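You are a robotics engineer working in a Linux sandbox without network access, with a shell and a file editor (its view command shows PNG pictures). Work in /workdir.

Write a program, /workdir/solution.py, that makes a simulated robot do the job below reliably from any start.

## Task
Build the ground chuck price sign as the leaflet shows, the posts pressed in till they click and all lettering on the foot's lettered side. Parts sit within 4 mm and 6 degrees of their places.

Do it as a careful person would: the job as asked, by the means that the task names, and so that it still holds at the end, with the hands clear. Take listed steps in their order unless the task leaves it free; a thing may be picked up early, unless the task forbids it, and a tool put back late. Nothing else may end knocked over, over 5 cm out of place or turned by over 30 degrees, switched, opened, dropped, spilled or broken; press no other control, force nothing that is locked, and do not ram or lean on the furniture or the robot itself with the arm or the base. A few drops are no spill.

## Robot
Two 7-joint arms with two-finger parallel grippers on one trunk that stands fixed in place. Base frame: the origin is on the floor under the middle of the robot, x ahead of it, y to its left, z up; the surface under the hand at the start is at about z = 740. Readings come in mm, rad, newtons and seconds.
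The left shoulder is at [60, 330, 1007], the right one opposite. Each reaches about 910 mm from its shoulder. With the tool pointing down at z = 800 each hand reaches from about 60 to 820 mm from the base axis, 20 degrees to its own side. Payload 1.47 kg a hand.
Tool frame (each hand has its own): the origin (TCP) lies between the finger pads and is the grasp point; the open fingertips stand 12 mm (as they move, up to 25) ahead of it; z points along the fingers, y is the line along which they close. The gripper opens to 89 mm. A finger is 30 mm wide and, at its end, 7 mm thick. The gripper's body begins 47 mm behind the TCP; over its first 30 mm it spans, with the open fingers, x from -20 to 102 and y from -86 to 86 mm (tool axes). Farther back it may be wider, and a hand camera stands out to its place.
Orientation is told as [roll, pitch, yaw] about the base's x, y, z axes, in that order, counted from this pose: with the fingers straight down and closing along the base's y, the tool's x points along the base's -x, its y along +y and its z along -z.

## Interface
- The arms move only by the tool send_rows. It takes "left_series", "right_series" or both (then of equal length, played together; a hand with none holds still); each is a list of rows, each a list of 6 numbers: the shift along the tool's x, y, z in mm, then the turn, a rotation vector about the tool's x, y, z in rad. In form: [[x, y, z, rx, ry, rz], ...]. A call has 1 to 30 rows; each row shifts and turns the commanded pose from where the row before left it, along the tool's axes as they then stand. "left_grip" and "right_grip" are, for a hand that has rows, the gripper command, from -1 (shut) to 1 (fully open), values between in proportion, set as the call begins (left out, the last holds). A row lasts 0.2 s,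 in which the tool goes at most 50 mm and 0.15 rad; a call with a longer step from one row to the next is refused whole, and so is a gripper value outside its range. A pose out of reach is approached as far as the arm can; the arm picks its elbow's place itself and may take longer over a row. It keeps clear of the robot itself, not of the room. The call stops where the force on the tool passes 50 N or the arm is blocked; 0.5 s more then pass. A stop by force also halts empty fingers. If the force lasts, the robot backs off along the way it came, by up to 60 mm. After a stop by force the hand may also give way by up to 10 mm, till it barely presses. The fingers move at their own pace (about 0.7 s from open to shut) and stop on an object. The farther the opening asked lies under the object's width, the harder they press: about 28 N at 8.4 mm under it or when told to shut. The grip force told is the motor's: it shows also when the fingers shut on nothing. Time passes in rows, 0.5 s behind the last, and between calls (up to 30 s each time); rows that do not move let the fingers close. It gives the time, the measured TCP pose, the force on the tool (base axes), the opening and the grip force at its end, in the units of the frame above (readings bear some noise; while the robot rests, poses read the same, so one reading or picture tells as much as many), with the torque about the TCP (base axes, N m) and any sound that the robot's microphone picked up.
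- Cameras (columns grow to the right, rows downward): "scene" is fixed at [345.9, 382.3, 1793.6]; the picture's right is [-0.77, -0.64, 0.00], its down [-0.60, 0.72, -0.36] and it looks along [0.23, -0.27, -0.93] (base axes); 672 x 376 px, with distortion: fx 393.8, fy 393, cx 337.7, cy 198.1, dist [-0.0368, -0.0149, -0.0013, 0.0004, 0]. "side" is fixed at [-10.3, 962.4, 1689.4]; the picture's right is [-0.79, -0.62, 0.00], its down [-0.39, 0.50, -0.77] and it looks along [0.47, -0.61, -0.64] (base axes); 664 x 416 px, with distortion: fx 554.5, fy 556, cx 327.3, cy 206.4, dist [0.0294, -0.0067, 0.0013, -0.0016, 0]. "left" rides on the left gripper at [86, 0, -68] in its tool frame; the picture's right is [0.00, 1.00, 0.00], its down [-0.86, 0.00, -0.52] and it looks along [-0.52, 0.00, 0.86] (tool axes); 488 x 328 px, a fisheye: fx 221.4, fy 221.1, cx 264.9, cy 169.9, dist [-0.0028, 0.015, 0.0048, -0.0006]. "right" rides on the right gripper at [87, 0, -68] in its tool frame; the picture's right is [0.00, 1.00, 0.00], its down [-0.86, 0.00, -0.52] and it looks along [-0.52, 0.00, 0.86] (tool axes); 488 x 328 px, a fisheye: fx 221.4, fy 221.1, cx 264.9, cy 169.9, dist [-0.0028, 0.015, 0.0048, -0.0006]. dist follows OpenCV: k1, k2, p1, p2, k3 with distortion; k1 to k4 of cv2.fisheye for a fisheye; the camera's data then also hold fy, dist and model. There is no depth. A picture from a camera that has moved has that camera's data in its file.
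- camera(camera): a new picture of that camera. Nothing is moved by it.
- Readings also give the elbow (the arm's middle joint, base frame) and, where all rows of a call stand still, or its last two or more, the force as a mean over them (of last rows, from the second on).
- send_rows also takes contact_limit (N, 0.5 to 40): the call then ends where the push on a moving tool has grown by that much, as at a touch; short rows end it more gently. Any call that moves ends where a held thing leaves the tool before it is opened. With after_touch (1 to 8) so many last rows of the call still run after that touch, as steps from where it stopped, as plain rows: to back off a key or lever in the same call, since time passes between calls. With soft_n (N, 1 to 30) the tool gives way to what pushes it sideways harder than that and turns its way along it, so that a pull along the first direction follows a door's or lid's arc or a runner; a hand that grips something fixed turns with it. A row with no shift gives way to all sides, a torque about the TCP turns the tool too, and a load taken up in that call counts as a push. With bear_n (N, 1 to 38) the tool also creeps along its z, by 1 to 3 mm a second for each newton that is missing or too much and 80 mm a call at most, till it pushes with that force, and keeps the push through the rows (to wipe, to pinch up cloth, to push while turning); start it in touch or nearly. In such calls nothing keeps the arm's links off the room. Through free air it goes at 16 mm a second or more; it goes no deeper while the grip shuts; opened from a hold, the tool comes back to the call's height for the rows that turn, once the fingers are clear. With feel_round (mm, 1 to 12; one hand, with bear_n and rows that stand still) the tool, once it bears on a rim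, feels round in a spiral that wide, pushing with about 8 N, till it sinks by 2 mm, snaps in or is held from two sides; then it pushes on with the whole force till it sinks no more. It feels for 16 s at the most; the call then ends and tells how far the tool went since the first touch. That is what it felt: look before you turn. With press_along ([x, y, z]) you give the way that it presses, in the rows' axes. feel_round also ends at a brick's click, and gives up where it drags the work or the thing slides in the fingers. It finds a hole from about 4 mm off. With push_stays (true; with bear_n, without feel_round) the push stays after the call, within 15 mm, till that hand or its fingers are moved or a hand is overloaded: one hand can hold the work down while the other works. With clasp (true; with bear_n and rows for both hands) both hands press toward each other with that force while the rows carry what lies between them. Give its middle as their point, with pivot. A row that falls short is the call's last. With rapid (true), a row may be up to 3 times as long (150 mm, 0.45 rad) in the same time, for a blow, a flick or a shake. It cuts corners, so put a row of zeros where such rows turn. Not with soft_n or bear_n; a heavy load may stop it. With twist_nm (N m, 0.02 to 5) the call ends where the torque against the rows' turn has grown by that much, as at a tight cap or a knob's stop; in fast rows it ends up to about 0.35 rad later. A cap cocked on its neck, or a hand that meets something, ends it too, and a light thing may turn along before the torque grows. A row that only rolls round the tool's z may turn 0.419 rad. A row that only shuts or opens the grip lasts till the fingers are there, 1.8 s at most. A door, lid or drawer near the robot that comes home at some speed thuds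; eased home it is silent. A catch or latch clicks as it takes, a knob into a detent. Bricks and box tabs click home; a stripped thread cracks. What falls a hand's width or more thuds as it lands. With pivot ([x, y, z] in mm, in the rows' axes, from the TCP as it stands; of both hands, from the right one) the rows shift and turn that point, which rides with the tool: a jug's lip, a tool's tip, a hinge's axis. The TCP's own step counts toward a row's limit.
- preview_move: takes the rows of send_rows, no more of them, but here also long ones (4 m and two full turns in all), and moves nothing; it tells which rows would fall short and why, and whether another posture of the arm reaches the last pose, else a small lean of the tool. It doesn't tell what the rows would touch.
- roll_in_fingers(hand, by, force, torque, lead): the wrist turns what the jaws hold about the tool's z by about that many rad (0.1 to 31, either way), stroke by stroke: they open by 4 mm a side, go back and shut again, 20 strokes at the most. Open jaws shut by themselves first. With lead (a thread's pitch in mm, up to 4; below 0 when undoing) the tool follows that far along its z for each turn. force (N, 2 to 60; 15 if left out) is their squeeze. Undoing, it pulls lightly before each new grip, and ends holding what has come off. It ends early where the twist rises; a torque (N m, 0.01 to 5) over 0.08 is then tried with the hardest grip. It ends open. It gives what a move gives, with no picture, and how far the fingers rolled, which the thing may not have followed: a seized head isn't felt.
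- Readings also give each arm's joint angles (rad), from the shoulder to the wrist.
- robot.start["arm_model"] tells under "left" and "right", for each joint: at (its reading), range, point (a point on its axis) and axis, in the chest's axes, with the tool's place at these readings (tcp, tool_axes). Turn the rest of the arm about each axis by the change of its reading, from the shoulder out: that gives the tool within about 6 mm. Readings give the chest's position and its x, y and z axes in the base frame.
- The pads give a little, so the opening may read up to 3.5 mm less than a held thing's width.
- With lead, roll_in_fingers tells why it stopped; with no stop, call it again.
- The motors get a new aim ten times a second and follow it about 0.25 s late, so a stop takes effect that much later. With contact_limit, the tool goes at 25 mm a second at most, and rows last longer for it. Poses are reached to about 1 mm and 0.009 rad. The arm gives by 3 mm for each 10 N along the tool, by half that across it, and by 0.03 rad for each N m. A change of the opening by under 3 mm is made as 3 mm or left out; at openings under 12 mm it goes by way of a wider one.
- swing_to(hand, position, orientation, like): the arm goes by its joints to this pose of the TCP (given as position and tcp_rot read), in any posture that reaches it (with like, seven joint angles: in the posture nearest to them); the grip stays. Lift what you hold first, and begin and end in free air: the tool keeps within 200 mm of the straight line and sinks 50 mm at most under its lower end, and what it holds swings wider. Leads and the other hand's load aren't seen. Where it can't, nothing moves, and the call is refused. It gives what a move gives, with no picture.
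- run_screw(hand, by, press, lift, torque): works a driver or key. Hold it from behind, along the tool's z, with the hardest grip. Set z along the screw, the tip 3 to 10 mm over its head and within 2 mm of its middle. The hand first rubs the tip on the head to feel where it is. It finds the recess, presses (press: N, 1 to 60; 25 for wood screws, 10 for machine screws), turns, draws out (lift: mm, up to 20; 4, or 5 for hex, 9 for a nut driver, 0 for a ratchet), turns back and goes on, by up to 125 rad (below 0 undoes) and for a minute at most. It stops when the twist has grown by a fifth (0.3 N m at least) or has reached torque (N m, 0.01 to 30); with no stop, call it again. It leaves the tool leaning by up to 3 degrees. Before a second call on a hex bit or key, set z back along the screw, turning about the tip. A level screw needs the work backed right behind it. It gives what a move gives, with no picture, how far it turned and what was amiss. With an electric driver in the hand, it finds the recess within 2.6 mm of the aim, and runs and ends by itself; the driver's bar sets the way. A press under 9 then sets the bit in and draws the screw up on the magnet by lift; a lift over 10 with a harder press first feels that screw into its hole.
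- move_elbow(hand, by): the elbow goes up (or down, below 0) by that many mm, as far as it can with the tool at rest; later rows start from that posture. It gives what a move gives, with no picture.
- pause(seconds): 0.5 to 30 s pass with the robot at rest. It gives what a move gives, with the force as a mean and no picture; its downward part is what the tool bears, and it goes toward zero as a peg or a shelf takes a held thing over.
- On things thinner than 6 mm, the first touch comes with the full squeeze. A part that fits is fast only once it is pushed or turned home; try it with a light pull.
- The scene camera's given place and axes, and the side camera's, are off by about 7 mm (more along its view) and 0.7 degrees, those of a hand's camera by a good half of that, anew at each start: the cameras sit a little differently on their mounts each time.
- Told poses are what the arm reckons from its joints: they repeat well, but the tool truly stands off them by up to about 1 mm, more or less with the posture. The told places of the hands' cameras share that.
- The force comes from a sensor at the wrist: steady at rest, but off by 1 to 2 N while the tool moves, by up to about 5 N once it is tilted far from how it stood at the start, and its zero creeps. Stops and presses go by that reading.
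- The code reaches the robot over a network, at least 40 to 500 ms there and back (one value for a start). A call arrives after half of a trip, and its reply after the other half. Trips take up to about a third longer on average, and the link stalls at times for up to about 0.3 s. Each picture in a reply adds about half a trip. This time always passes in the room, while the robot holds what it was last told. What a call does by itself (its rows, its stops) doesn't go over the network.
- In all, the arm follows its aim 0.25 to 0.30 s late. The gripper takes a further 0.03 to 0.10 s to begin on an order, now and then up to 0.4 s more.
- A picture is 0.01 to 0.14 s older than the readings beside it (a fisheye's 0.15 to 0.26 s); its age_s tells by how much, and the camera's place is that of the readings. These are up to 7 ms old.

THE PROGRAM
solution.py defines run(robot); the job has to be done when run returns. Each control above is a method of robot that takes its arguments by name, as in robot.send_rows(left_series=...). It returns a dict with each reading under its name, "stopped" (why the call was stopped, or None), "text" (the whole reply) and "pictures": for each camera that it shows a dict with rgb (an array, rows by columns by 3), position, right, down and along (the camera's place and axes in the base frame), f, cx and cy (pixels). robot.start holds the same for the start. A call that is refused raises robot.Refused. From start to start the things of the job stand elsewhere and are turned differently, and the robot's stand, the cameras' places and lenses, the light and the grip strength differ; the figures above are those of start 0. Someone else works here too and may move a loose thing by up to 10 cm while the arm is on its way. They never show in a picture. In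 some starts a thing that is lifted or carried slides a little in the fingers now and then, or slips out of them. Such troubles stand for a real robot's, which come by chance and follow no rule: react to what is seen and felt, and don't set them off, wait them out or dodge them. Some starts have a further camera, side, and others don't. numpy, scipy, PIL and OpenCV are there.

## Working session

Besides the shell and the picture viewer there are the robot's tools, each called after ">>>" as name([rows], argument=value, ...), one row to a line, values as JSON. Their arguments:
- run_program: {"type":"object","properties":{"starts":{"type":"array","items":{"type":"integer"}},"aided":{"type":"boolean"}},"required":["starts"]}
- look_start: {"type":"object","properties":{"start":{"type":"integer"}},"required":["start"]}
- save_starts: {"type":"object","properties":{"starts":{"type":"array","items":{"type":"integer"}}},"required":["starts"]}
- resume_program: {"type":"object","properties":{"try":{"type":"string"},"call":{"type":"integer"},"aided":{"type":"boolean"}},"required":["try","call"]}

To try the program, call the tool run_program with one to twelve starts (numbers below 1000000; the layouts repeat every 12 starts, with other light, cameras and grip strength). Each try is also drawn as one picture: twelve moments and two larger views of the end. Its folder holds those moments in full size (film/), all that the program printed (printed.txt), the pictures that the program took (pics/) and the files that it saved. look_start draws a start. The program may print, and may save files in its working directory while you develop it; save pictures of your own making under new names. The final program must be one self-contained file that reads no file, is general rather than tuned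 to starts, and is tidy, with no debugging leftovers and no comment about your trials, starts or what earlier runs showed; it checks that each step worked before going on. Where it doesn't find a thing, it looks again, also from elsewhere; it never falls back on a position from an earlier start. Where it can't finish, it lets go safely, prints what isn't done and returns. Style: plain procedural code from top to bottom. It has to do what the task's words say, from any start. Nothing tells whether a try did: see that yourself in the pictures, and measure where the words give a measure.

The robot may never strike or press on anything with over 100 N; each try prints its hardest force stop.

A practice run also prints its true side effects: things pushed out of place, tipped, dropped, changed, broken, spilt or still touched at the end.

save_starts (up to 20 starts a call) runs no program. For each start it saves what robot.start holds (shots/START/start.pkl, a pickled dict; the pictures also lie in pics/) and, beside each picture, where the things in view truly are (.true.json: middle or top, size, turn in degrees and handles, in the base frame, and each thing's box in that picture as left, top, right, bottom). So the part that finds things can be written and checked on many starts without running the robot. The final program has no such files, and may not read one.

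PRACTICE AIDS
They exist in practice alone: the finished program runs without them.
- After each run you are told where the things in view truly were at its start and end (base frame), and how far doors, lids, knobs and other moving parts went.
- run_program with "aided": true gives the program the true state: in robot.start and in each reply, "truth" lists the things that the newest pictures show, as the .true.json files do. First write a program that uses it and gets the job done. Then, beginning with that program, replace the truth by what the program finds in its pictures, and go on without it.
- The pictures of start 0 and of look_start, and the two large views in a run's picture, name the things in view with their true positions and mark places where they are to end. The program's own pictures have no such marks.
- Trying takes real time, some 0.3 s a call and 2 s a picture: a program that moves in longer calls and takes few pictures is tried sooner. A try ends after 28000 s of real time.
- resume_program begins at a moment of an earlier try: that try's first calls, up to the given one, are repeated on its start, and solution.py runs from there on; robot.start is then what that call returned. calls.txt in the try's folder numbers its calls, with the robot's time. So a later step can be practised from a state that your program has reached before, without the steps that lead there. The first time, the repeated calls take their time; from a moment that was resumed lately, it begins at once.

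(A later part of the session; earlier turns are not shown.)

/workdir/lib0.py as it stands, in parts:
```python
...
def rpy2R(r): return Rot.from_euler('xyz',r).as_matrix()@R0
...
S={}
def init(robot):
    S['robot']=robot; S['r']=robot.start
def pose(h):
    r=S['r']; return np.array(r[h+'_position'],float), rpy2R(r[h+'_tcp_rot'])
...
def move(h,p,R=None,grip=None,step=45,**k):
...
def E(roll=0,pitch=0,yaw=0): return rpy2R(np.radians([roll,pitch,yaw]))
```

View /workdir/tmp/a.png

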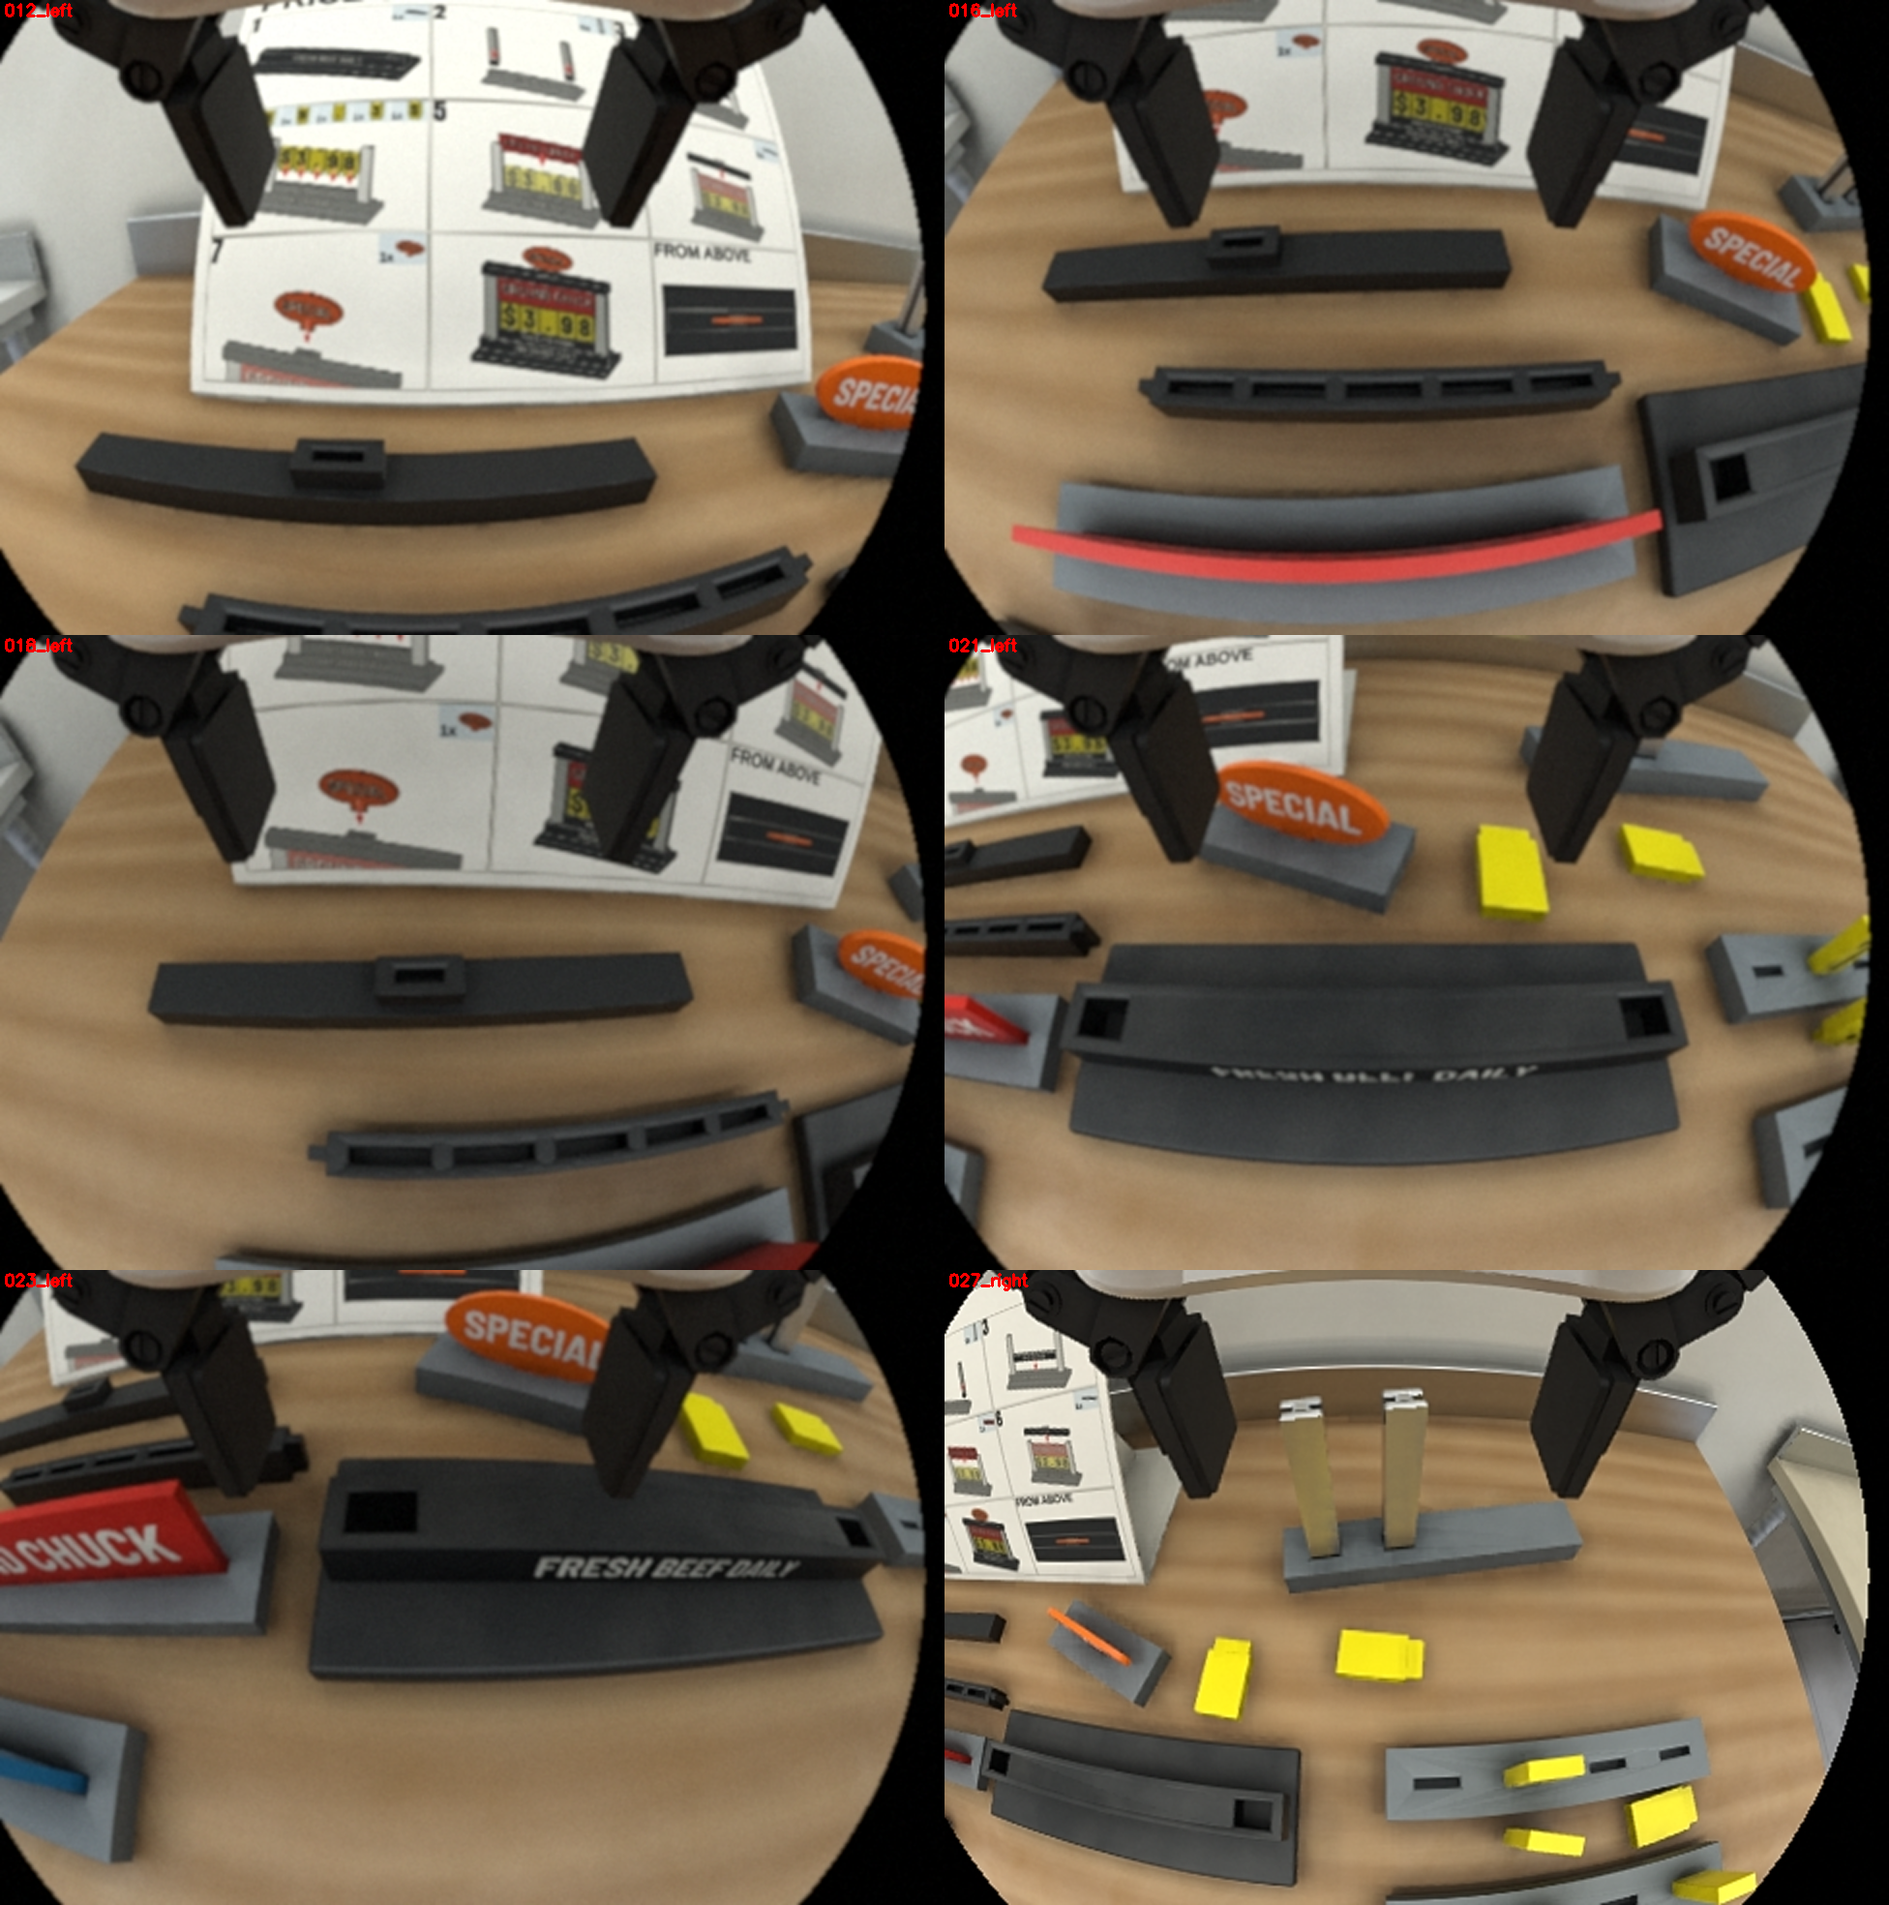

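View /workdir/tmp/b.png

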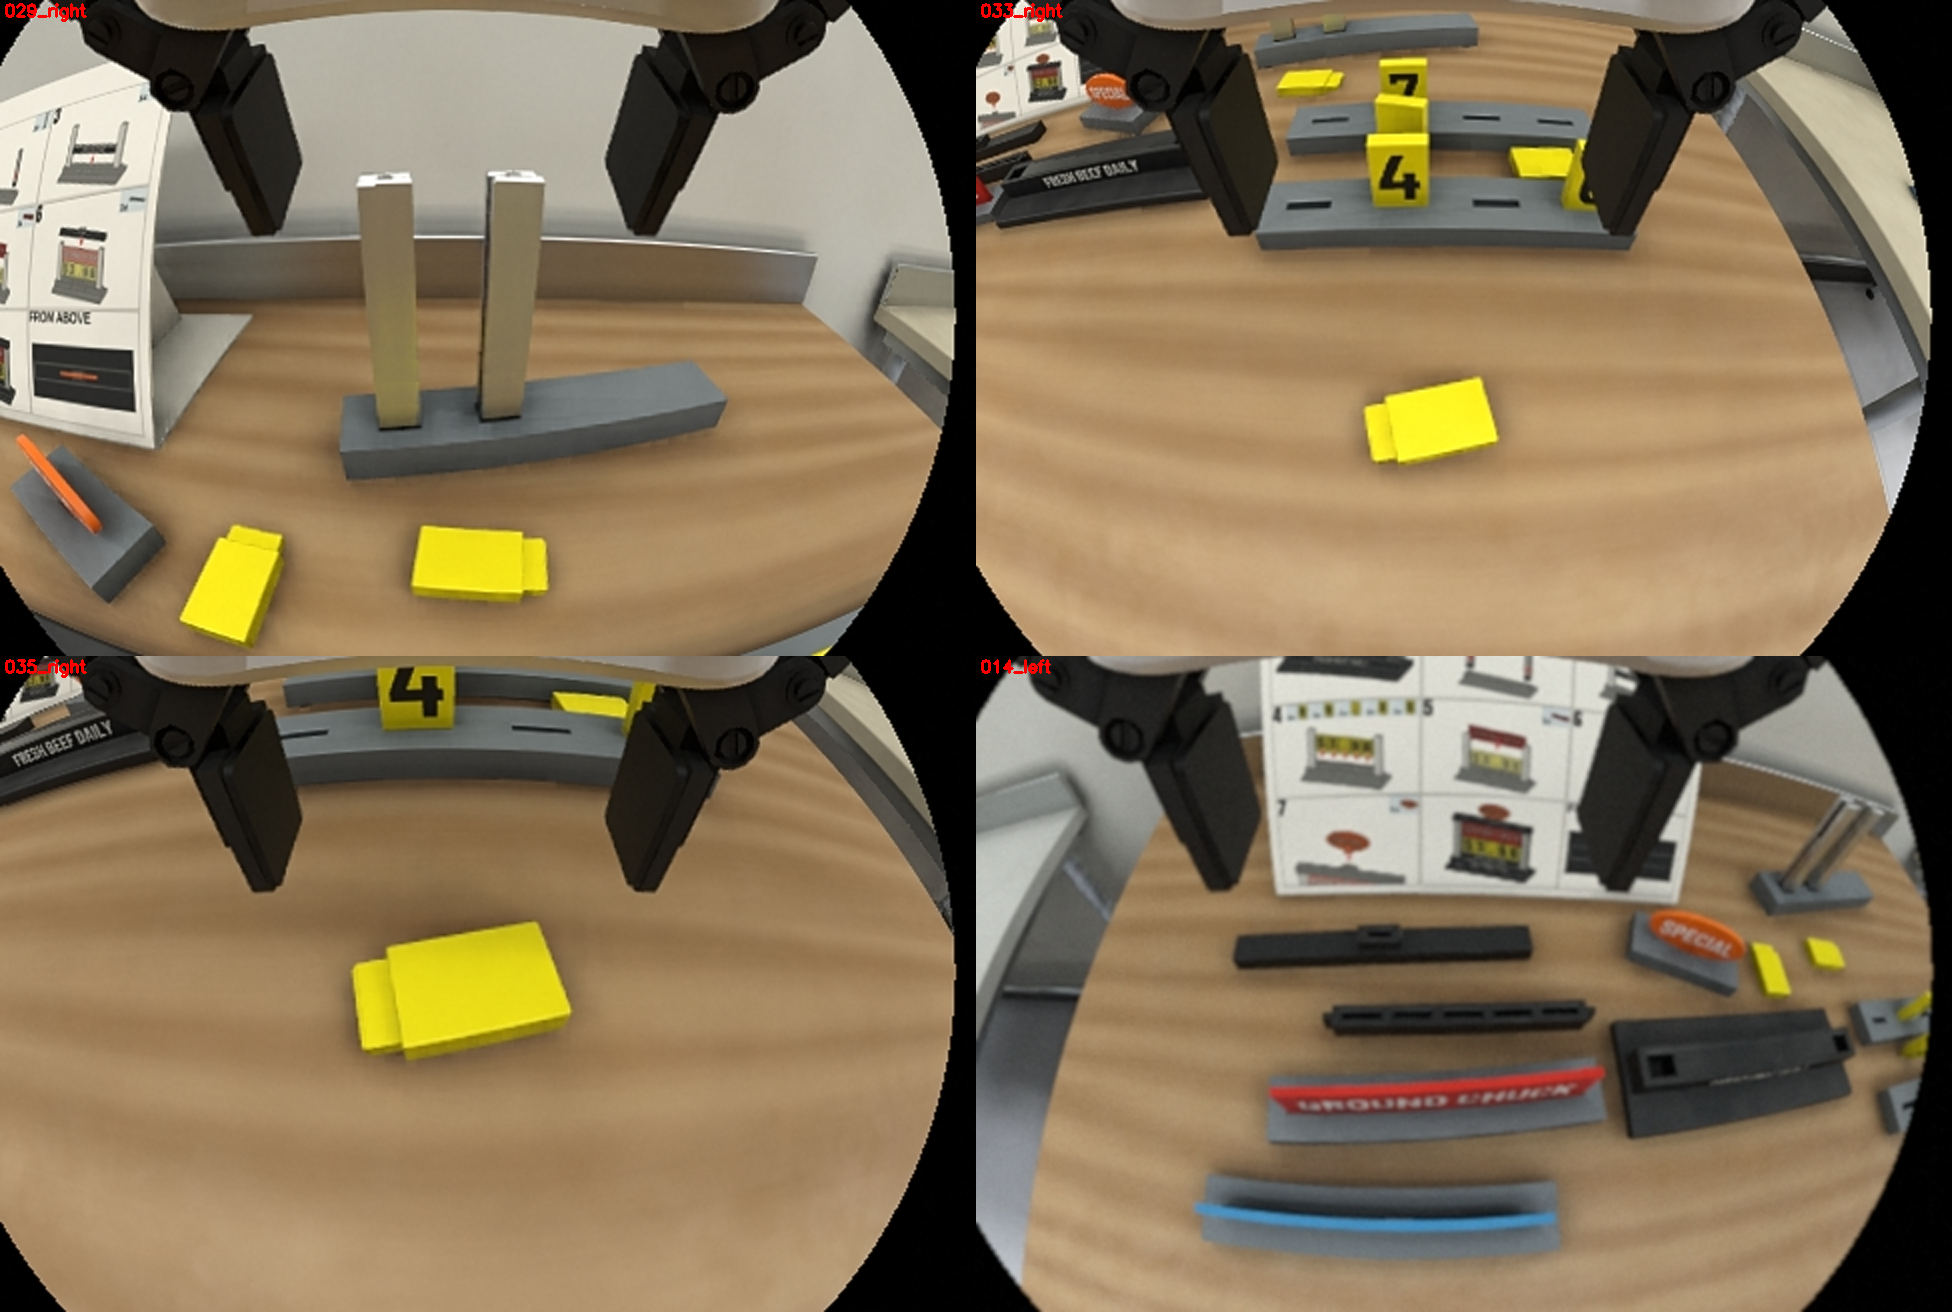

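>>> save_starts(starts=[12,13,14,20,24,32,100,1001,50002,777777])

```text
shots/12: start.pkl, pics/000_scene.true.json, pics/000_right.true.json, pics/000_left.true.json, pics/000_side.true.json
shots/13: start.pkl, pics/000_scene.true.json, pics/000_right.true.json, pics/000_left.true.json, pics/000_side.true.json
shots/14: start.pkl, pics/000_scene.true.json, pics/000_right.true.json, pics/000_left.true.json, pics/000_side.true.json
shots/20: start.pkl, pics/000_scene.true.json, pics/000_right.true.json, pics/000_left.true.json, pics/000_side.true.json
shots/24: start.pkl, pics/000_scene.true.json, pics/000_right.true.json, pics/000_left.true.json, pics/000_side.true.json
shots/32: start.pkl, pics/000_scene.true.json, pics/000_right.true.json, pics/000_left.true.json, pics/000_side.true.json
shots/100: start.pkl, pics/000_scene.true.json, pics/000_right.true.json, pics/000_left.true.json, pics/000_side.true.json
shots/1001: start.pkl, pics/000_scene.true.json, pics/000_right.true.json, pics/000_left.true.json, pics/000_side.true.json
shots/50002: start.pkl, pics/000_scene.true.json, pics/000_right.true.json, pics/000_left.true.json, pics/000_side.true.json
shots/777777: start.pkl, pics/000_scene.true.json, pics/000_right.true.json, pics/000_left.true.json, pics/000_side.true.json
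```

```bash
cd /workdir; python - <<'E'
import cv2,pickle,numpy as np,json,glob
from lib0 import *
ims=[]
for k in [0,1,2,3,4,5,6,7,8,9,10,11,12,24]:
    s=pickle.load(open(f'shots/{k}/start.pkl','rb'))
    out=[]
    for h in('left','right'):
        p=s['pictures'][h]; R=rpy2R(s[h+'_tcp_rot']); t=np.array(s[h+'_position'])
        out.append((np.round(R.T@(p['position']-t),1).tolist(),np.round(R.T@p['along'],4).tolist(),p['f'],p['cx'],p['cy'],p['dist'][0]))
    print(k,out)
    ims.append(s['pictures']['right']['rgb'][::-1,::-1,::-1][:140,40:400])
cv2.imwrite('tmp/a.png',np.vstack([np.hstack(ims[i*3:i*3+3]) for i in range(4)]))
def tr(s):
    T={}
    for f in glob.glob(f'shots/{s}/pics/*.true.json'):
        for t in json.load(open(f))['things']: T[t['name']]=(t['centre'],t['yaw'],t['tilt'])
    return T
for s in [12,13,14,20,24,32,100,1001,50002,777777]:
    a,b=tr(s),tr(s%12); st=pickle.load(open(f'shots/{s}/start.pkl','rb'))
    print(s,list(st['pictures']),[(k,a[k],b[k]) for k in a if k in b and a[k]!=b[k] and 'holder' not in k and 'post' not in k])
E
```

```text
0 [([87.3, 0.1, -66.9], [-0.5169, 0.0001, 0.856], 221.4, 264.9, 169.9, np.float64(-0.0028)), ([85.5, -0.2, -67.9], [-0.5167, 0.0002, 0.8561], 221.4, 264.9, 169.9, np.float64(-0.0028))]
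1 [([87.0, 0.4, -67.4], [-0.5169, -0.0029, 0.856], 221.4, 264.9, 169.9, np.float64(-0.0028)), ([85.4, -0.8, -68.0], [-0.5179, -0.0026, 0.8554], 221.4, 264.9, 169.9, np.float64(-0.0028))]
2 [([87.2, 0.1, -67.1], [-0.5177, 0.0013, 0.8556], 221.4, 264.9, 169.9, np.float64(-0.0028)), ([85.4, 0.5, -67.7], [-0.5169, 0.0011, 0.8561], 221.4, 264.9, 169.9, np.float64(-0.0028))]
3 [([86.1, 0.1, -67.1], [-0.5174, -0.0, 0.8558], 221.4, 264.9, 169.9, np.float64(-0.0028)), ([87.4, -1.2, -67.7], [-0.5172, 0.001, 0.8559], 221.4, 264.9, 169.9, np.float64(-0.0028))]
4 [([86.0, -0.3, -67.0], [-0.5172, -0.0003, 0.8558], 221.4, 264.9, 169.9, np.float64(-0.0028)), ([88.2, 0.7, -67.8], [-0.5175, 0.001, 0.8557], 221.4, 264.9, 169.9, np.float64(-0.0028))]
5 [([86.4, -0.6, -67.5], [-0.5191, 0.0, 0.8547], 221.4, 264.9, 169.9, np.float64(-0.0028)), ([87.9, 0.5, -67.9], [-0.5187, -0.0006, 0.855], 221.4, 264.9, 169.9, np.float64(-0.0028))]
6 [([86.3, 0.7, -67.1], [-0.5158, 0.0, 0.8567], 221.4, 264.9, 169.9, np.float64(-0.0028)), ([86.8, -1.2, -67.6], [-0.5165, 0.0008, 0.8563], 221.4, 264.9, 169.9, np.float64(-0.0028))]
7 [([86.8, 0.8, -67.2], [-0.5164, 0.0002, 0.8563], 221.4, 264.9, 169.9, np.float64(-0.0028)), ([85.6, -0.9, -67.8], [-0.5166, 0.0012, 0.8562], 221.4, 264.9, 169.9, np.float64(-0.0028))]
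8 [([85.7, -0.0, -67.2], [-0.5151, 0.0001, 0.8572], 221.4, 264.9, 169.9, np.float64(-0.0028)), ([87.7, -0.6, -67.9], [-0.516, 0.0001, 0.8566], 221.4, 264.9, 169.9, np.float64(-0.0028))]
9 [([86.7, 0.8, -67.4], [-0.5182, 0.0009, 0.8552], 221.4, 264.9, 169.9, np.float64(-0.0028)), ([85.7, -1.1, -68.1], [-0.5178, 0.0006, 0.8555], 221.4, 264.9, 169.9, np.float64(-0.0028))]
10 [([86.4, 0.4, -67.7], [-0.5175, 0.0018, 0.8556], 221.4, 264.9, 169.9, np.float64(-0.0028)), ([86.8, -1.4, -67.8], [-0.5177, 0.0016, 0.8556], 221.4, 264.9, 169.9, np.float64(-0.0028))]
11 [([86.1, 0.2, -67.3], [-0.5164, 0.0016, 0.8563], 221.4, 264.9, 169.9, np.float64(-0.0028)), ([87.5, -0.1, -68.0], [-0.5168, -0.0, 0.8562], 221.4, 264.9, 169.9, np.float64(-0.0028))]
12 [([87.2, 0.1, -67.1], [-0.5172, -0.0025, 0.8559], 221.4, 264.9, 169.9, np.float64(-0.0028)), ([85.6, 1.3, -67.8], [-0.5166, -0.003, 0.8563], 221.4, 264.9, 169.9, np.float64(-0.0028))]
24 [([86.5, -0.5, -67.4], [-0.5178, -0.0, 0.8555], 221.4, 264.9, 169.9, np.float64(-0.0028)), ([87.2, 0.8, -67.9], [-0.5172, -0.0009, 0.8558], 221.4, 264.9, 169.9, np.float64(-0.0028))]
12 ['scene', 'right', 'left', 'side'] []
13 ['scene', 'right', 'left', 'side'] [('figure eight tile', ([886.0, -245.0, 746.0], 137.0, 90), ([885.0, -245.0, 746.0], 137.0, 90)), ('ground chuck panel', ([606.0, 301.0, 774.0], -93.0, 0), ([606.0, 300.0, 774.0], -93.0, 0)), ('offer flag', ([727.0, -96.0, 777.0], -73.0, 0), ([726.0, -96.0, 777.0], -73.0, 0))]
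14 ['scene', 'right', 'left', 'side'] []
20 ['scene', 'right', 'left', 'side'] []
24 ['scene', 'right', 'left', 'side'] []
32 ['scene', 'right', 'left', 'side'] []
100 ['scene', 'right', 'left', 'side'] []
1001 ['scene', 'right', 'left', 'side'] []
50002 ['scene', 'right', 'left', 'side'] []
777777 ['scene', 'right', 'left', 'side'] []
```

View /workdir/tmp/a.png

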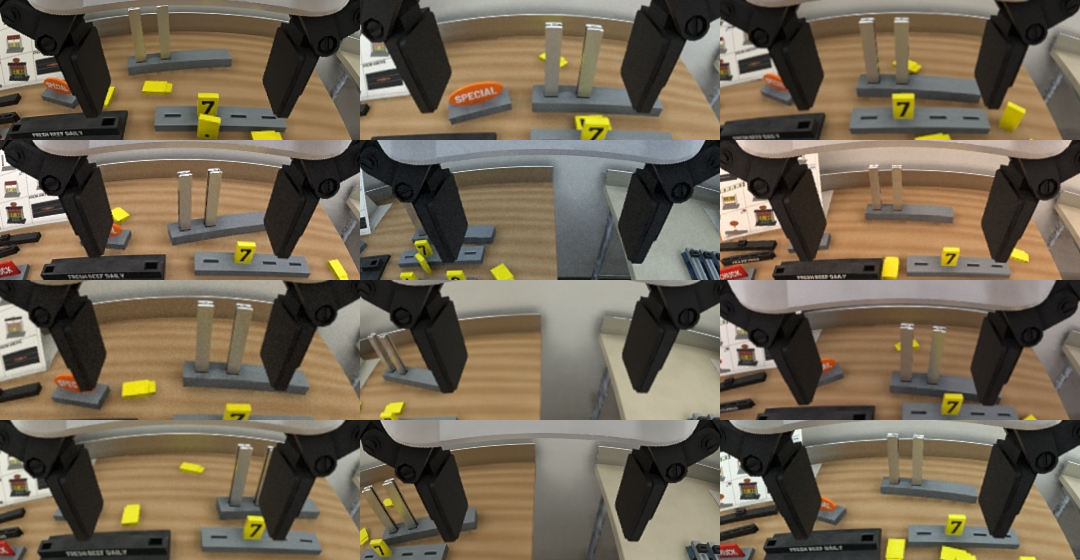

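```bash
cd /workdir; cat >> lib0.py <<'E'
SHOTS=[]
def shot(h,tag=''):
    r=S['robot'].camera(camera=h); p=dict(r['pictures'][h]); rr=S['r']
    p['tag']=tag; p['hand']=h; p['read']={k:v for k,v in rr.items() if k not in('pictures','text')}; p['truth']=r.get('truth')
    SHOTS.append(p); return p
def dump(): pickle.dump(SHOTS,open('shots.pkl','wb'))
def rest(h,n=2,**k):
    r=S['robot'].send_rows(**{h+'_series':[[0]*6]*n},**k); S['r']=r; return r
def lookat(h,target,dist,pitch,yaw,roll=0):
    R=E(roll,pitch,yaw); cam=np.array(target)-dist*(R@[-.517,0,.856]); return cam-R@[86.5,0,-67.5],R
E
cat > solution.py <<'E'
import sys,os
sys.path.insert(0,'/workdir')
from lib0 import *
def run(robot):
    init(robot)
    h='right'
    move('left',[400,450,1000])
    r=move(h,[500,-100,950],E(0,0,0)); print(r[h+'_position'],r[h+'_tcp_rot'])
    for i in range(3):
        r=rest(h); print('rest',r[h+'_position'],r[h+'_tcp_rot'],r['time_s'])
    for d in [0.3]*6+[-0.3]*8:
        r=robot.send_rows(right_series=[[0,d,0,0,0,0]]); print('step y',d,r[h+'_position'],r[h+'_tcp_rot'],r[h+'_contact_force'])
    for d in [0.3]*5+[-0.3]*6:
        r=robot.send_rows(right_series=[[d,0,0,0,0,0]]); print('step x',d,r[h+'_position'],r[h+'_tcp_rot'])
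    for d in [0.003]*5+[-0.003]*6:
        r=robot.send_rows(right_series=[[0,0,0,0,0,d]]); print('step rz',d,r[h+'_position'],r[h+'_tcp_rot'])
    S['r']=r
    print(robot.preview_move(right_series=[[-400,0,0,0,0,0]]))
    for g in [1,.5,0,-.25,-.5,-.75,-1,1]:
        r=rest(h,4,right_grip=g); print(g,r[h+'_finger_gap'],r[h+'_grip_force'],r['time_s'])
        shot(h,'gap')
    def view(t,d,pi,ya,tag,roll=0):
        p,R=lookat(h,t,d,pi,ya,roll)
        p0,_=pose(h)
        move(h,[p0[0],p0[1],max(p0[2],p[2],940)]); move(h,[p[0],p[1],max(p[2],940)],R)
        r=move(h,p,R); r=rest(h); print(tag,p.round(),r[h+'_position'],r[h+'_tcp_rot'],r[h+'_joint angles']); shot(h,tag)
    view([608,100,770],260,0,0,'foot'); view([608,100,770],260,-20,0,'foot')
    view([608,40,770],230,10,-45,'foot'); view([608,40,770],230,10,-90,'foot'); view([608,0,770],230,0,-135,'foot');view([600,-40,770],230,0,-180,'foot')
    view([608,-15,776],125,15,-90,'socket'); view([608,-15,776],125,15,0,'socket')
    view([381,-215,750],125,20,0,'tile'); view([381,-215,750],140,0,-45,'tile'); view([381,-215,750],140,-10,-90,'tile')
    view([528,-198,780],160,-15,0,'four')
    view([820,-80,880],190,-40,0,'posts');view([820,-80,900],150,-25,20,'posts'); view([820,-80,880],190,-35,35,'posts')
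    dump()
E
```

```text
(no output)
```

>>> run_program(starts=[0], aided=true)

```text
start 0: the program ran to its end; ended at 147 s after 133 calls; force stops 0; side effects: none; picture: runs/004_start0/film.png
truly, at the start (base frame, mm): price rail middle [663.0, 366.0, 751.0], turned 91.0 degrees; dollar tile middle [381.0, -215.0, 746.0], turned 12.0 degrees; figure three tile middle [586.0, -316.0, 746.0], turned -175.0 degrees; point tile middle [588.0, -197.0, 772.0], turned -106.0 degrees; figure nine tile middle [710.0, 24.0, 746.0], turned -95.0 degrees; figure eight tile middle [730.0, -96.0, 746.0], turned 175.0 degrees; ground chuck panel middle [594.0, 387.0, 774.0], turned -87.0 degrees; cross bar middle [733.0, 433.0, 755.0], turned -88.0 degrees; offer flag middle [725.0, 142.0, 777.0], turned -111.0 degrees; grooved post middle [817.0, -51.0, 828.0], turned -82.0 degrees; grooved post middle [825.0, -110.0, 828.0], turned -82.0 degrees; figure four tile middle [528.0, -198.0, 781.0], turned -90.0 degrees; tile holder middle [528.0, -230.0, 750.0], turned -90.0 degrees; figure six tile middle [528.0, -326.0, 780.0], turned -90.0 degrees; figure seven tile middle [633.0, -198.0, 781.0], turned -90.0 degrees; tile holder middle [633.0, -230.0, 750.0], turned -90.0 degrees
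truly, at the end (base frame, mm): price rail middle [663.0, 366.0, 751.0], turned 91.0 degrees; dollar tile middle [381.0, -215.0, 746.0], turned 12.0 degrees; figure three tile middle [586.0, -316.0, 746.0], turned -175.0 degrees; point tile middle [588.0, -197.0, 772.0], turned -106.0 degrees; figure nine tile middle [710.0, 24.0, 746.0], turned -95.0 degrees; figure eight tile middle [730.0, -96.0, 746.0], turned 175.0 degrees; ground chuck panel middle [594.0, 387.0, 774.0], turned -87.0 degrees; cross bar middle [733.0, 433.0, 755.0], turned -88.0 degrees; offer flag middle [725.0, 142.0, 777.0], turned -111.0 degrees; grooved post middle [817.0, -51.0, 828.0], turned -82.0 degrees; grooved post middle [825.0, -110.0, 828.0], turned -82.0 degrees; post holder middle [830.0, -145.0, 754.0], turned -82.0 degrees; figure seven tile middle [633.0, -198.0, 781.0], turned -90.0 degrees; ground round panel middle [508.0, 430.0, 774.0], turned -90.0 degrees; tile holder middle [633.0, -230.0, 750.0], turned -90.0 degrees; panel holder middle [508.0, 430.0, 748.0], turned -90.0 degrees
centre': [633.0, -198.0, 781.0], 'size': [36.0, 12.0, 64.0], 'yaw': -90.0, 'tilt': 0, 'foot_top_z': [749.0, 813.0]}, {'name': 'tile holder', 'centre': [528.0, -230.0, 750.0], 'size': [260.0, 50.0, 20.0], 'yaw': -90.0, 'tilt': 0, 'foot_top_z': [740.0, 760.0]}, {'name': 'ground round panel', 'centre': [508.0, 430.0, 774.0], 'size': [218.0, 6.0, 52.0], 'yaw': -90.0, 'tilt': 0, 'foot_top_z': [748.0, 800.0]}, {'name': 'tile holder', 'centre': [633.0, -230.0, 750.0], 'size': [260.0, 50.0, 20.0], 'yaw': -90.0, 'tilt': 0, 'foot_top_z': [740.0, 760.0]}], 'pictures': {}}
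1 88.8 0.0 39.9
0.5 66.7 0.1 42.0
0 43.9 0.0 44.1
-0.25 32.9 0.1 46.0
-0.5 22.1 0.1 48.0
-0.75 10.8 0.0 49.9
-1 0.0 22.6 51.8
1 88.8 0.1 54.2
foot [560. 100. 925.] [560.4, 100.6, 924.1] [0.0, 0.0, 0.0] [1.136, 0.855, -0.77, 1.103, 0.564, 1.382, -2.69]
foot [510. 100. 899.] [509.7, 100.1, 899.2] [-0.002, -0.347, 0.004] [1.646, 0.656, -0.977, 1.763, 0.4, 0.761, -2.56]
foot [601.  47. 903.] [601.3, 46.7, 902.9] [-0.002, 0.175, -0.782] [0.972, 0.927, -0.812, 1.058, 0.782, 1.475, -2.108]
foot [608.  49. 903.] [607.9, 49.8, 903.1] [0.004, 0.176, -1.565] [1.131, 0.887, -0.949, 1.265, 0.885, 1.295, -1.417]
foot [631.  23. 899.] [631.0, 22.6, 899.9] [0.005, -0.002, -2.354] [1.054, 1.031, -1.033, 1.037, 0.831, 1.454, -0.572]
foot [632. -40. 899.] [632.5, -39.7, 899.9] [-0.002, 0.002, -3.138] [1.134, 1.0, -1.176, 1.264, 0.904, 1.424, 0.033]
socket [608. -46. 808.] [607.8, -46.8, 809.6] [0.0, 0.257, -1.569] [1.087, 0.84, -0.888, 1.635, 1.031, 1.061, -1.756]
socket [639. -15. 808.] [638.9, -15.3, 809.0] [-0.005, 0.26, -0.003] [0.632, 1.239, -0.593, 0.599, 0.641, 1.646, -2.836]
tile [ 415. -215.  780.] [415.4, -216.1, 780.6] [-0.002, 0.353, 0.0] [0.677, 0.284, -0.417, 2.276, 0.244, 0.965, -3.063]
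tile [ 391. -225.  802.] [391.4, -225.3, 802.7] [0.0, 0.005, -0.784] [0.583, -0.082, -0.286, 2.679, -0.035, 0.545, -2.03]
tile [ 381. -220.  804.] [380.3, -220.0, 804.0] [-0.002, -0.174, -1.571] [0.431, -0.068, -0.031, 2.646, -0.271, 0.651, -0.948]
four [ 514. -198.  848.] [512.7, -198.5, 848.0] [0.0, -0.26, 0.0] [0.569, 0.063, -0.272, 2.438, -0.155, 0.398, -2.705]
posts [750. -80. 945.] [750.0, -78.7, 945.3] [0.002, -0.698, 0.0] [0.634, 0.585, -0.316, 1.611, -0.293, 0.335, -2.471]
posts [803. -86. 959.] [803.5, -85.8, 959.4] [0.0, -0.436, 0.351] [0.157, 0.894, 0.311, 0.927, -0.281, 0.916, -3.067]
posts [ 767. -117.  951.] [767.5, -116.5, 951.4] [0.002, -0.611, 0.606] [-0.485, 0.913, 1.061, 1.452, -0.862, 0.646, -3.056]
```

```bash
cd /workdir; head -45 runs/004_start0/printed.txt | cut -c1-420; cat > tmp/ms.py <<'E'
import cv2,sys,pickle,numpy as np
# ms.py pkl out cols scale idx...
sh=pickle.load(open(sys.argv[1],'rb')); cols=int(sys.argv[3]); sc=float(sys.argv[4])
ims=[]
for i in map(int,sys.argv[5:]):
    im=sh[i]['rgb'][::-1,::-1,::-1]
    im=(255*(im/255.)**0.7).astype(np.uint8)
    im=cv2.resize(im,None,fx=sc,fy=sc,interpolation=cv2.INTER_CUBIC); cv2.putText(im,f"{i} {sh[i]['tag']}",(4,16),0,0.55,(0,0,255),2); ims.append(im)
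while len(ims)%cols: ims.append(np.zeros_like(ims[0]))
cv2.imwrite(sys.argv[2],np.vstack([np.hstack(ims[i:i+cols]) for i in range(0,len(ims),cols)]))
E
python tmp/ms.py runs/004_start0/shots.pkl tmp/a.png 3 1.3 3 5 11 14 15 16 19 21 22
python - <<'E'
import pickle,numpy as np
from lib0 import *
for s in pickle.load(open('runs/004_start0/shots.pkl','rb')):
    h=s['hand'];R=rpy2R(s['read'][h+'_tcp_rot']); t=np.array(s['read'][h+'_position'])
    C=np.c_[s['right'],s['down'],s['along']]
    print(s['tag'],(R.T@(s['position']-t)).round(2),Rot.from_matrix(R.T@C).as_rotvec().round(4))
E
```

```text
[499.7, -99.6, 950.4] [-0.002, 0.002, 0.0]
rest [499.6, -99.7, 950.5] [0.0, 0.0, 0.0] 4.3
rest [499.6, -99.7, 950.5] [0.0, 0.0, 0.0] 5.4
rest [499.6, -99.7, 950.5] [0.0, 0.0, 0.0] 6.5
step y 0.3 [499.6, -99.7, 950.5] [0.0, 0.0, 0.0] [-0.1, -0.3, -0.1]
step y 0.3 [499.6, -99.7, 950.5] [0.0, 0.0, 0.0] [0.1, -0.6, -0.2]
step y 0.3 [500.5, -99.2, 950.3] [0.0, 0.0, 0.0] [-0.1, -0.2, 0.0]
step y 0.3 [499.8, -98.4, 950.4] [0.0, 0.0, 0.0] [-0.2, -0.4, 0.3]
step y 0.3 [499.9, -98.5, 950.4] [0.0, 0.0, 0.0] [-0.2, -0.2, 0.3]
step y 0.3 [499.9, -98.5, 950.4] [0.0, 0.0, 0.0] [-0.1, -0.4, 0.5]
step y -0.3 [499.9, -98.5, 950.4] [0.0, 0.0, 0.0] [0.0, -0.5, 0.1]
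step y -0.3 [499.9, -98.5, 950.4] [0.0, 0.0, 0.0] [-0.2, -0.3, 0.2]
step y -0.3 [499.9, -98.5, 950.4] [0.0, 0.0, 0.0] [-0.1, -0.5, 0.3]
step y -0.3 [500.5, -99.1, 950.4] [0.0, 0.0, 0.0] [0.0, -0.3, 0.1]
step y -0.3 [499.6, -100.0, 950.3] [0.0, 0.0, 0.0] [0.0, -0.2, 0.2]
step y -0.3 [499.7, -100.0, 950.4] [0.0, 0.0, 0.0] [0.2, -0.1, 0.3]
step y -0.3 [499.7, -100.0, 950.4] [0.0, 0.0, 0.0] [0.1, -0.5, -0.1]
step y -0.3 [500.4, -100.3, 950.4] [0.0, 0.0, 0.0] [0.2, -0.2, -0.3]
step x 0.3 [500.4, -100.3, 950.4] [0.0, 0.0, 0.0]
step x 0.3 [499.1, -100.6, 950.2] [0.0, 0.0, 0.0]
step x 0.3 [499.1, -100.5, 950.3] [0.0, 0.0, 0.0]
step x 0.3 [499.1, -100.5, 950.3] [0.0, 0.0, 0.0]
step x 0.3 [499.1, -100.5, 950.3] [0.0, 0.0, 0.0]
step x -0.3 [499.1, -100.5, 950.3] [0.0, 0.0, 0.0]
step x -0.3 [499.1, -100.5, 950.3] [0.0, 0.0, 0.0]
step x -0.3 [499.1, -100.5, 950.3] [0.0, 0.0, 0.0]
step x -0.3 [499.1, -100.5, 950.3] [0.0, 0.0, 0.0]
step x -0.3 [499.8, -100.5, 950.5] [0.0, 0.0, 0.0]
step x -0.3 [499.8, -100.6, 950.5] [0.0, 0.0, 0.0]
step rz 0.003 [499.8, -100.6, 950.5] [0.0, 0.0, 0.0]
step rz 0.003 [499.8, -100.6, 950.5] [0.0, 0.0, -0.009]
step rz 0.003 [499.8, -100.5, 950.5] [0.0, 0.0, -0.009]
step rz 0.003 [499.8, -100.6, 950.5] [0.0, 0.0, -0.009]
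step rz 0.003 [499.8, -100.6, 950.5] [0.0, 0.0, -0.017]
step rz -0.003 [499.8, -100.5, 950.5] [0.0, 0.0, -0.017]
step rz -0.003 [499.8, -100.5, 950.5] [0.0, 0.0, -0.009]
step rz -0.003 [499.8, -100.5, 950.5] [0.0, 0.0, -0.009]
step rz -0.003 [499.8, -100.5, 950.4] [0.0, 0.0, 0.0]
step rz -0.003 [499.8, -100.5, 950.5] [0.0, 0.0, 0.0]
step rz -0.003 [499.8, -100.6, 950.5] [0.0, 0.0, 0.0]
{'stopped': None, 'text': 'right hand would fall short: row 1 (row 1: the arm is stretched; short by 183.0 mm and 0.0 rad; no clear posture reaches the last pose from here)', 'right hand would fall short': 'row 1 (row 1: the arm is stretched; short by 183.0 mm and 0.0 rad; no clear posture reaches the last pose from here)', 'truth': [{'name': 'price rail', 'centre': [663.0, 366.0, 751.0], 'size': [218.0, 18.0, 22.0],
1 88.8 0.0 39.9
0.5 66.7 0.1 42.0
0 43.9 0.0 44.1
-0.25 32.9 0.1 46.0
gap [ 85.5   0.  -67.7] [-0.4256 -0.4253  1.5292]
gap [ 85.5   0.  -67.7] [-0.4256 -0.4253  1.5292]
gap [ 85.5   0.  -67.7] [-0.4256 -0.4253  1.5292]
gap [ 85.5  -0.1 -67.7] [-0.4256 -0.4253  1.5292]
gap [ 85.5  -0.1 -67.7] [-0.4256 -0.4253  1.5292]
gap [ 85.5   0.  -67.7] [-0.4256 -0.4253  1.5291]
gap [ 85.5  -0.1 -67.7] [-0.4256 -0.4253  1.5292]
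gap [ 85.5   0.  -67.7] [-0.4256 -0.4253  1.5291]
foot [ 85.3  -0.2 -67.8] [-0.4255 -0.4249  1.5287]
foot [ 8.541e+01 -2.000e-02 -6.757e+01] [-0.4243 -0.4265  1.5297]
foot [ 85.98   0.89 -67.56] [-0.4258 -0.4255  1.5284]
foot [ 86.5   1.2 -67.8] [-0.4248 -0.4274  1.5286]
foot [ 87.47   0.6  -67.67] [-0.4257 -0.4272  1.5295]
foot [ 8.784e+01  8.000e-02 -6.792e+01] [-0.4264 -0.4267  1.5284]
socket [ 86.77   1.32 -67.77] [-0.4265 -0.4264  1.5298]
socket [ 8.563e+01  6.000e-02 -6.828e+01] [-0.426  -0.425   1.5301]
tile [ 85.75  -0.24 -68.16] [-0.4269 -0.4246  1.5291]
tile [ 85.55   0.9  -67.87] [-0.425  -0.4251  1.5291]
tile [ 86.67   1.34 -67.83] [-0.4269 -0.4262  1.5295]
four [ 85.34   0.3  -67.4 ] [-0.4252 -0.4274  1.5295]
posts [ 85.66  -0.27 -67.03] [-0.4249 -0.4263  1.5292]
posts [ 85.65  -0.34 -67.37] [-0.4251 -0.4275  1.5293]
posts [ 85.87  -0.95 -67.47] [-0.4263 -0.4251  1.5294]
```

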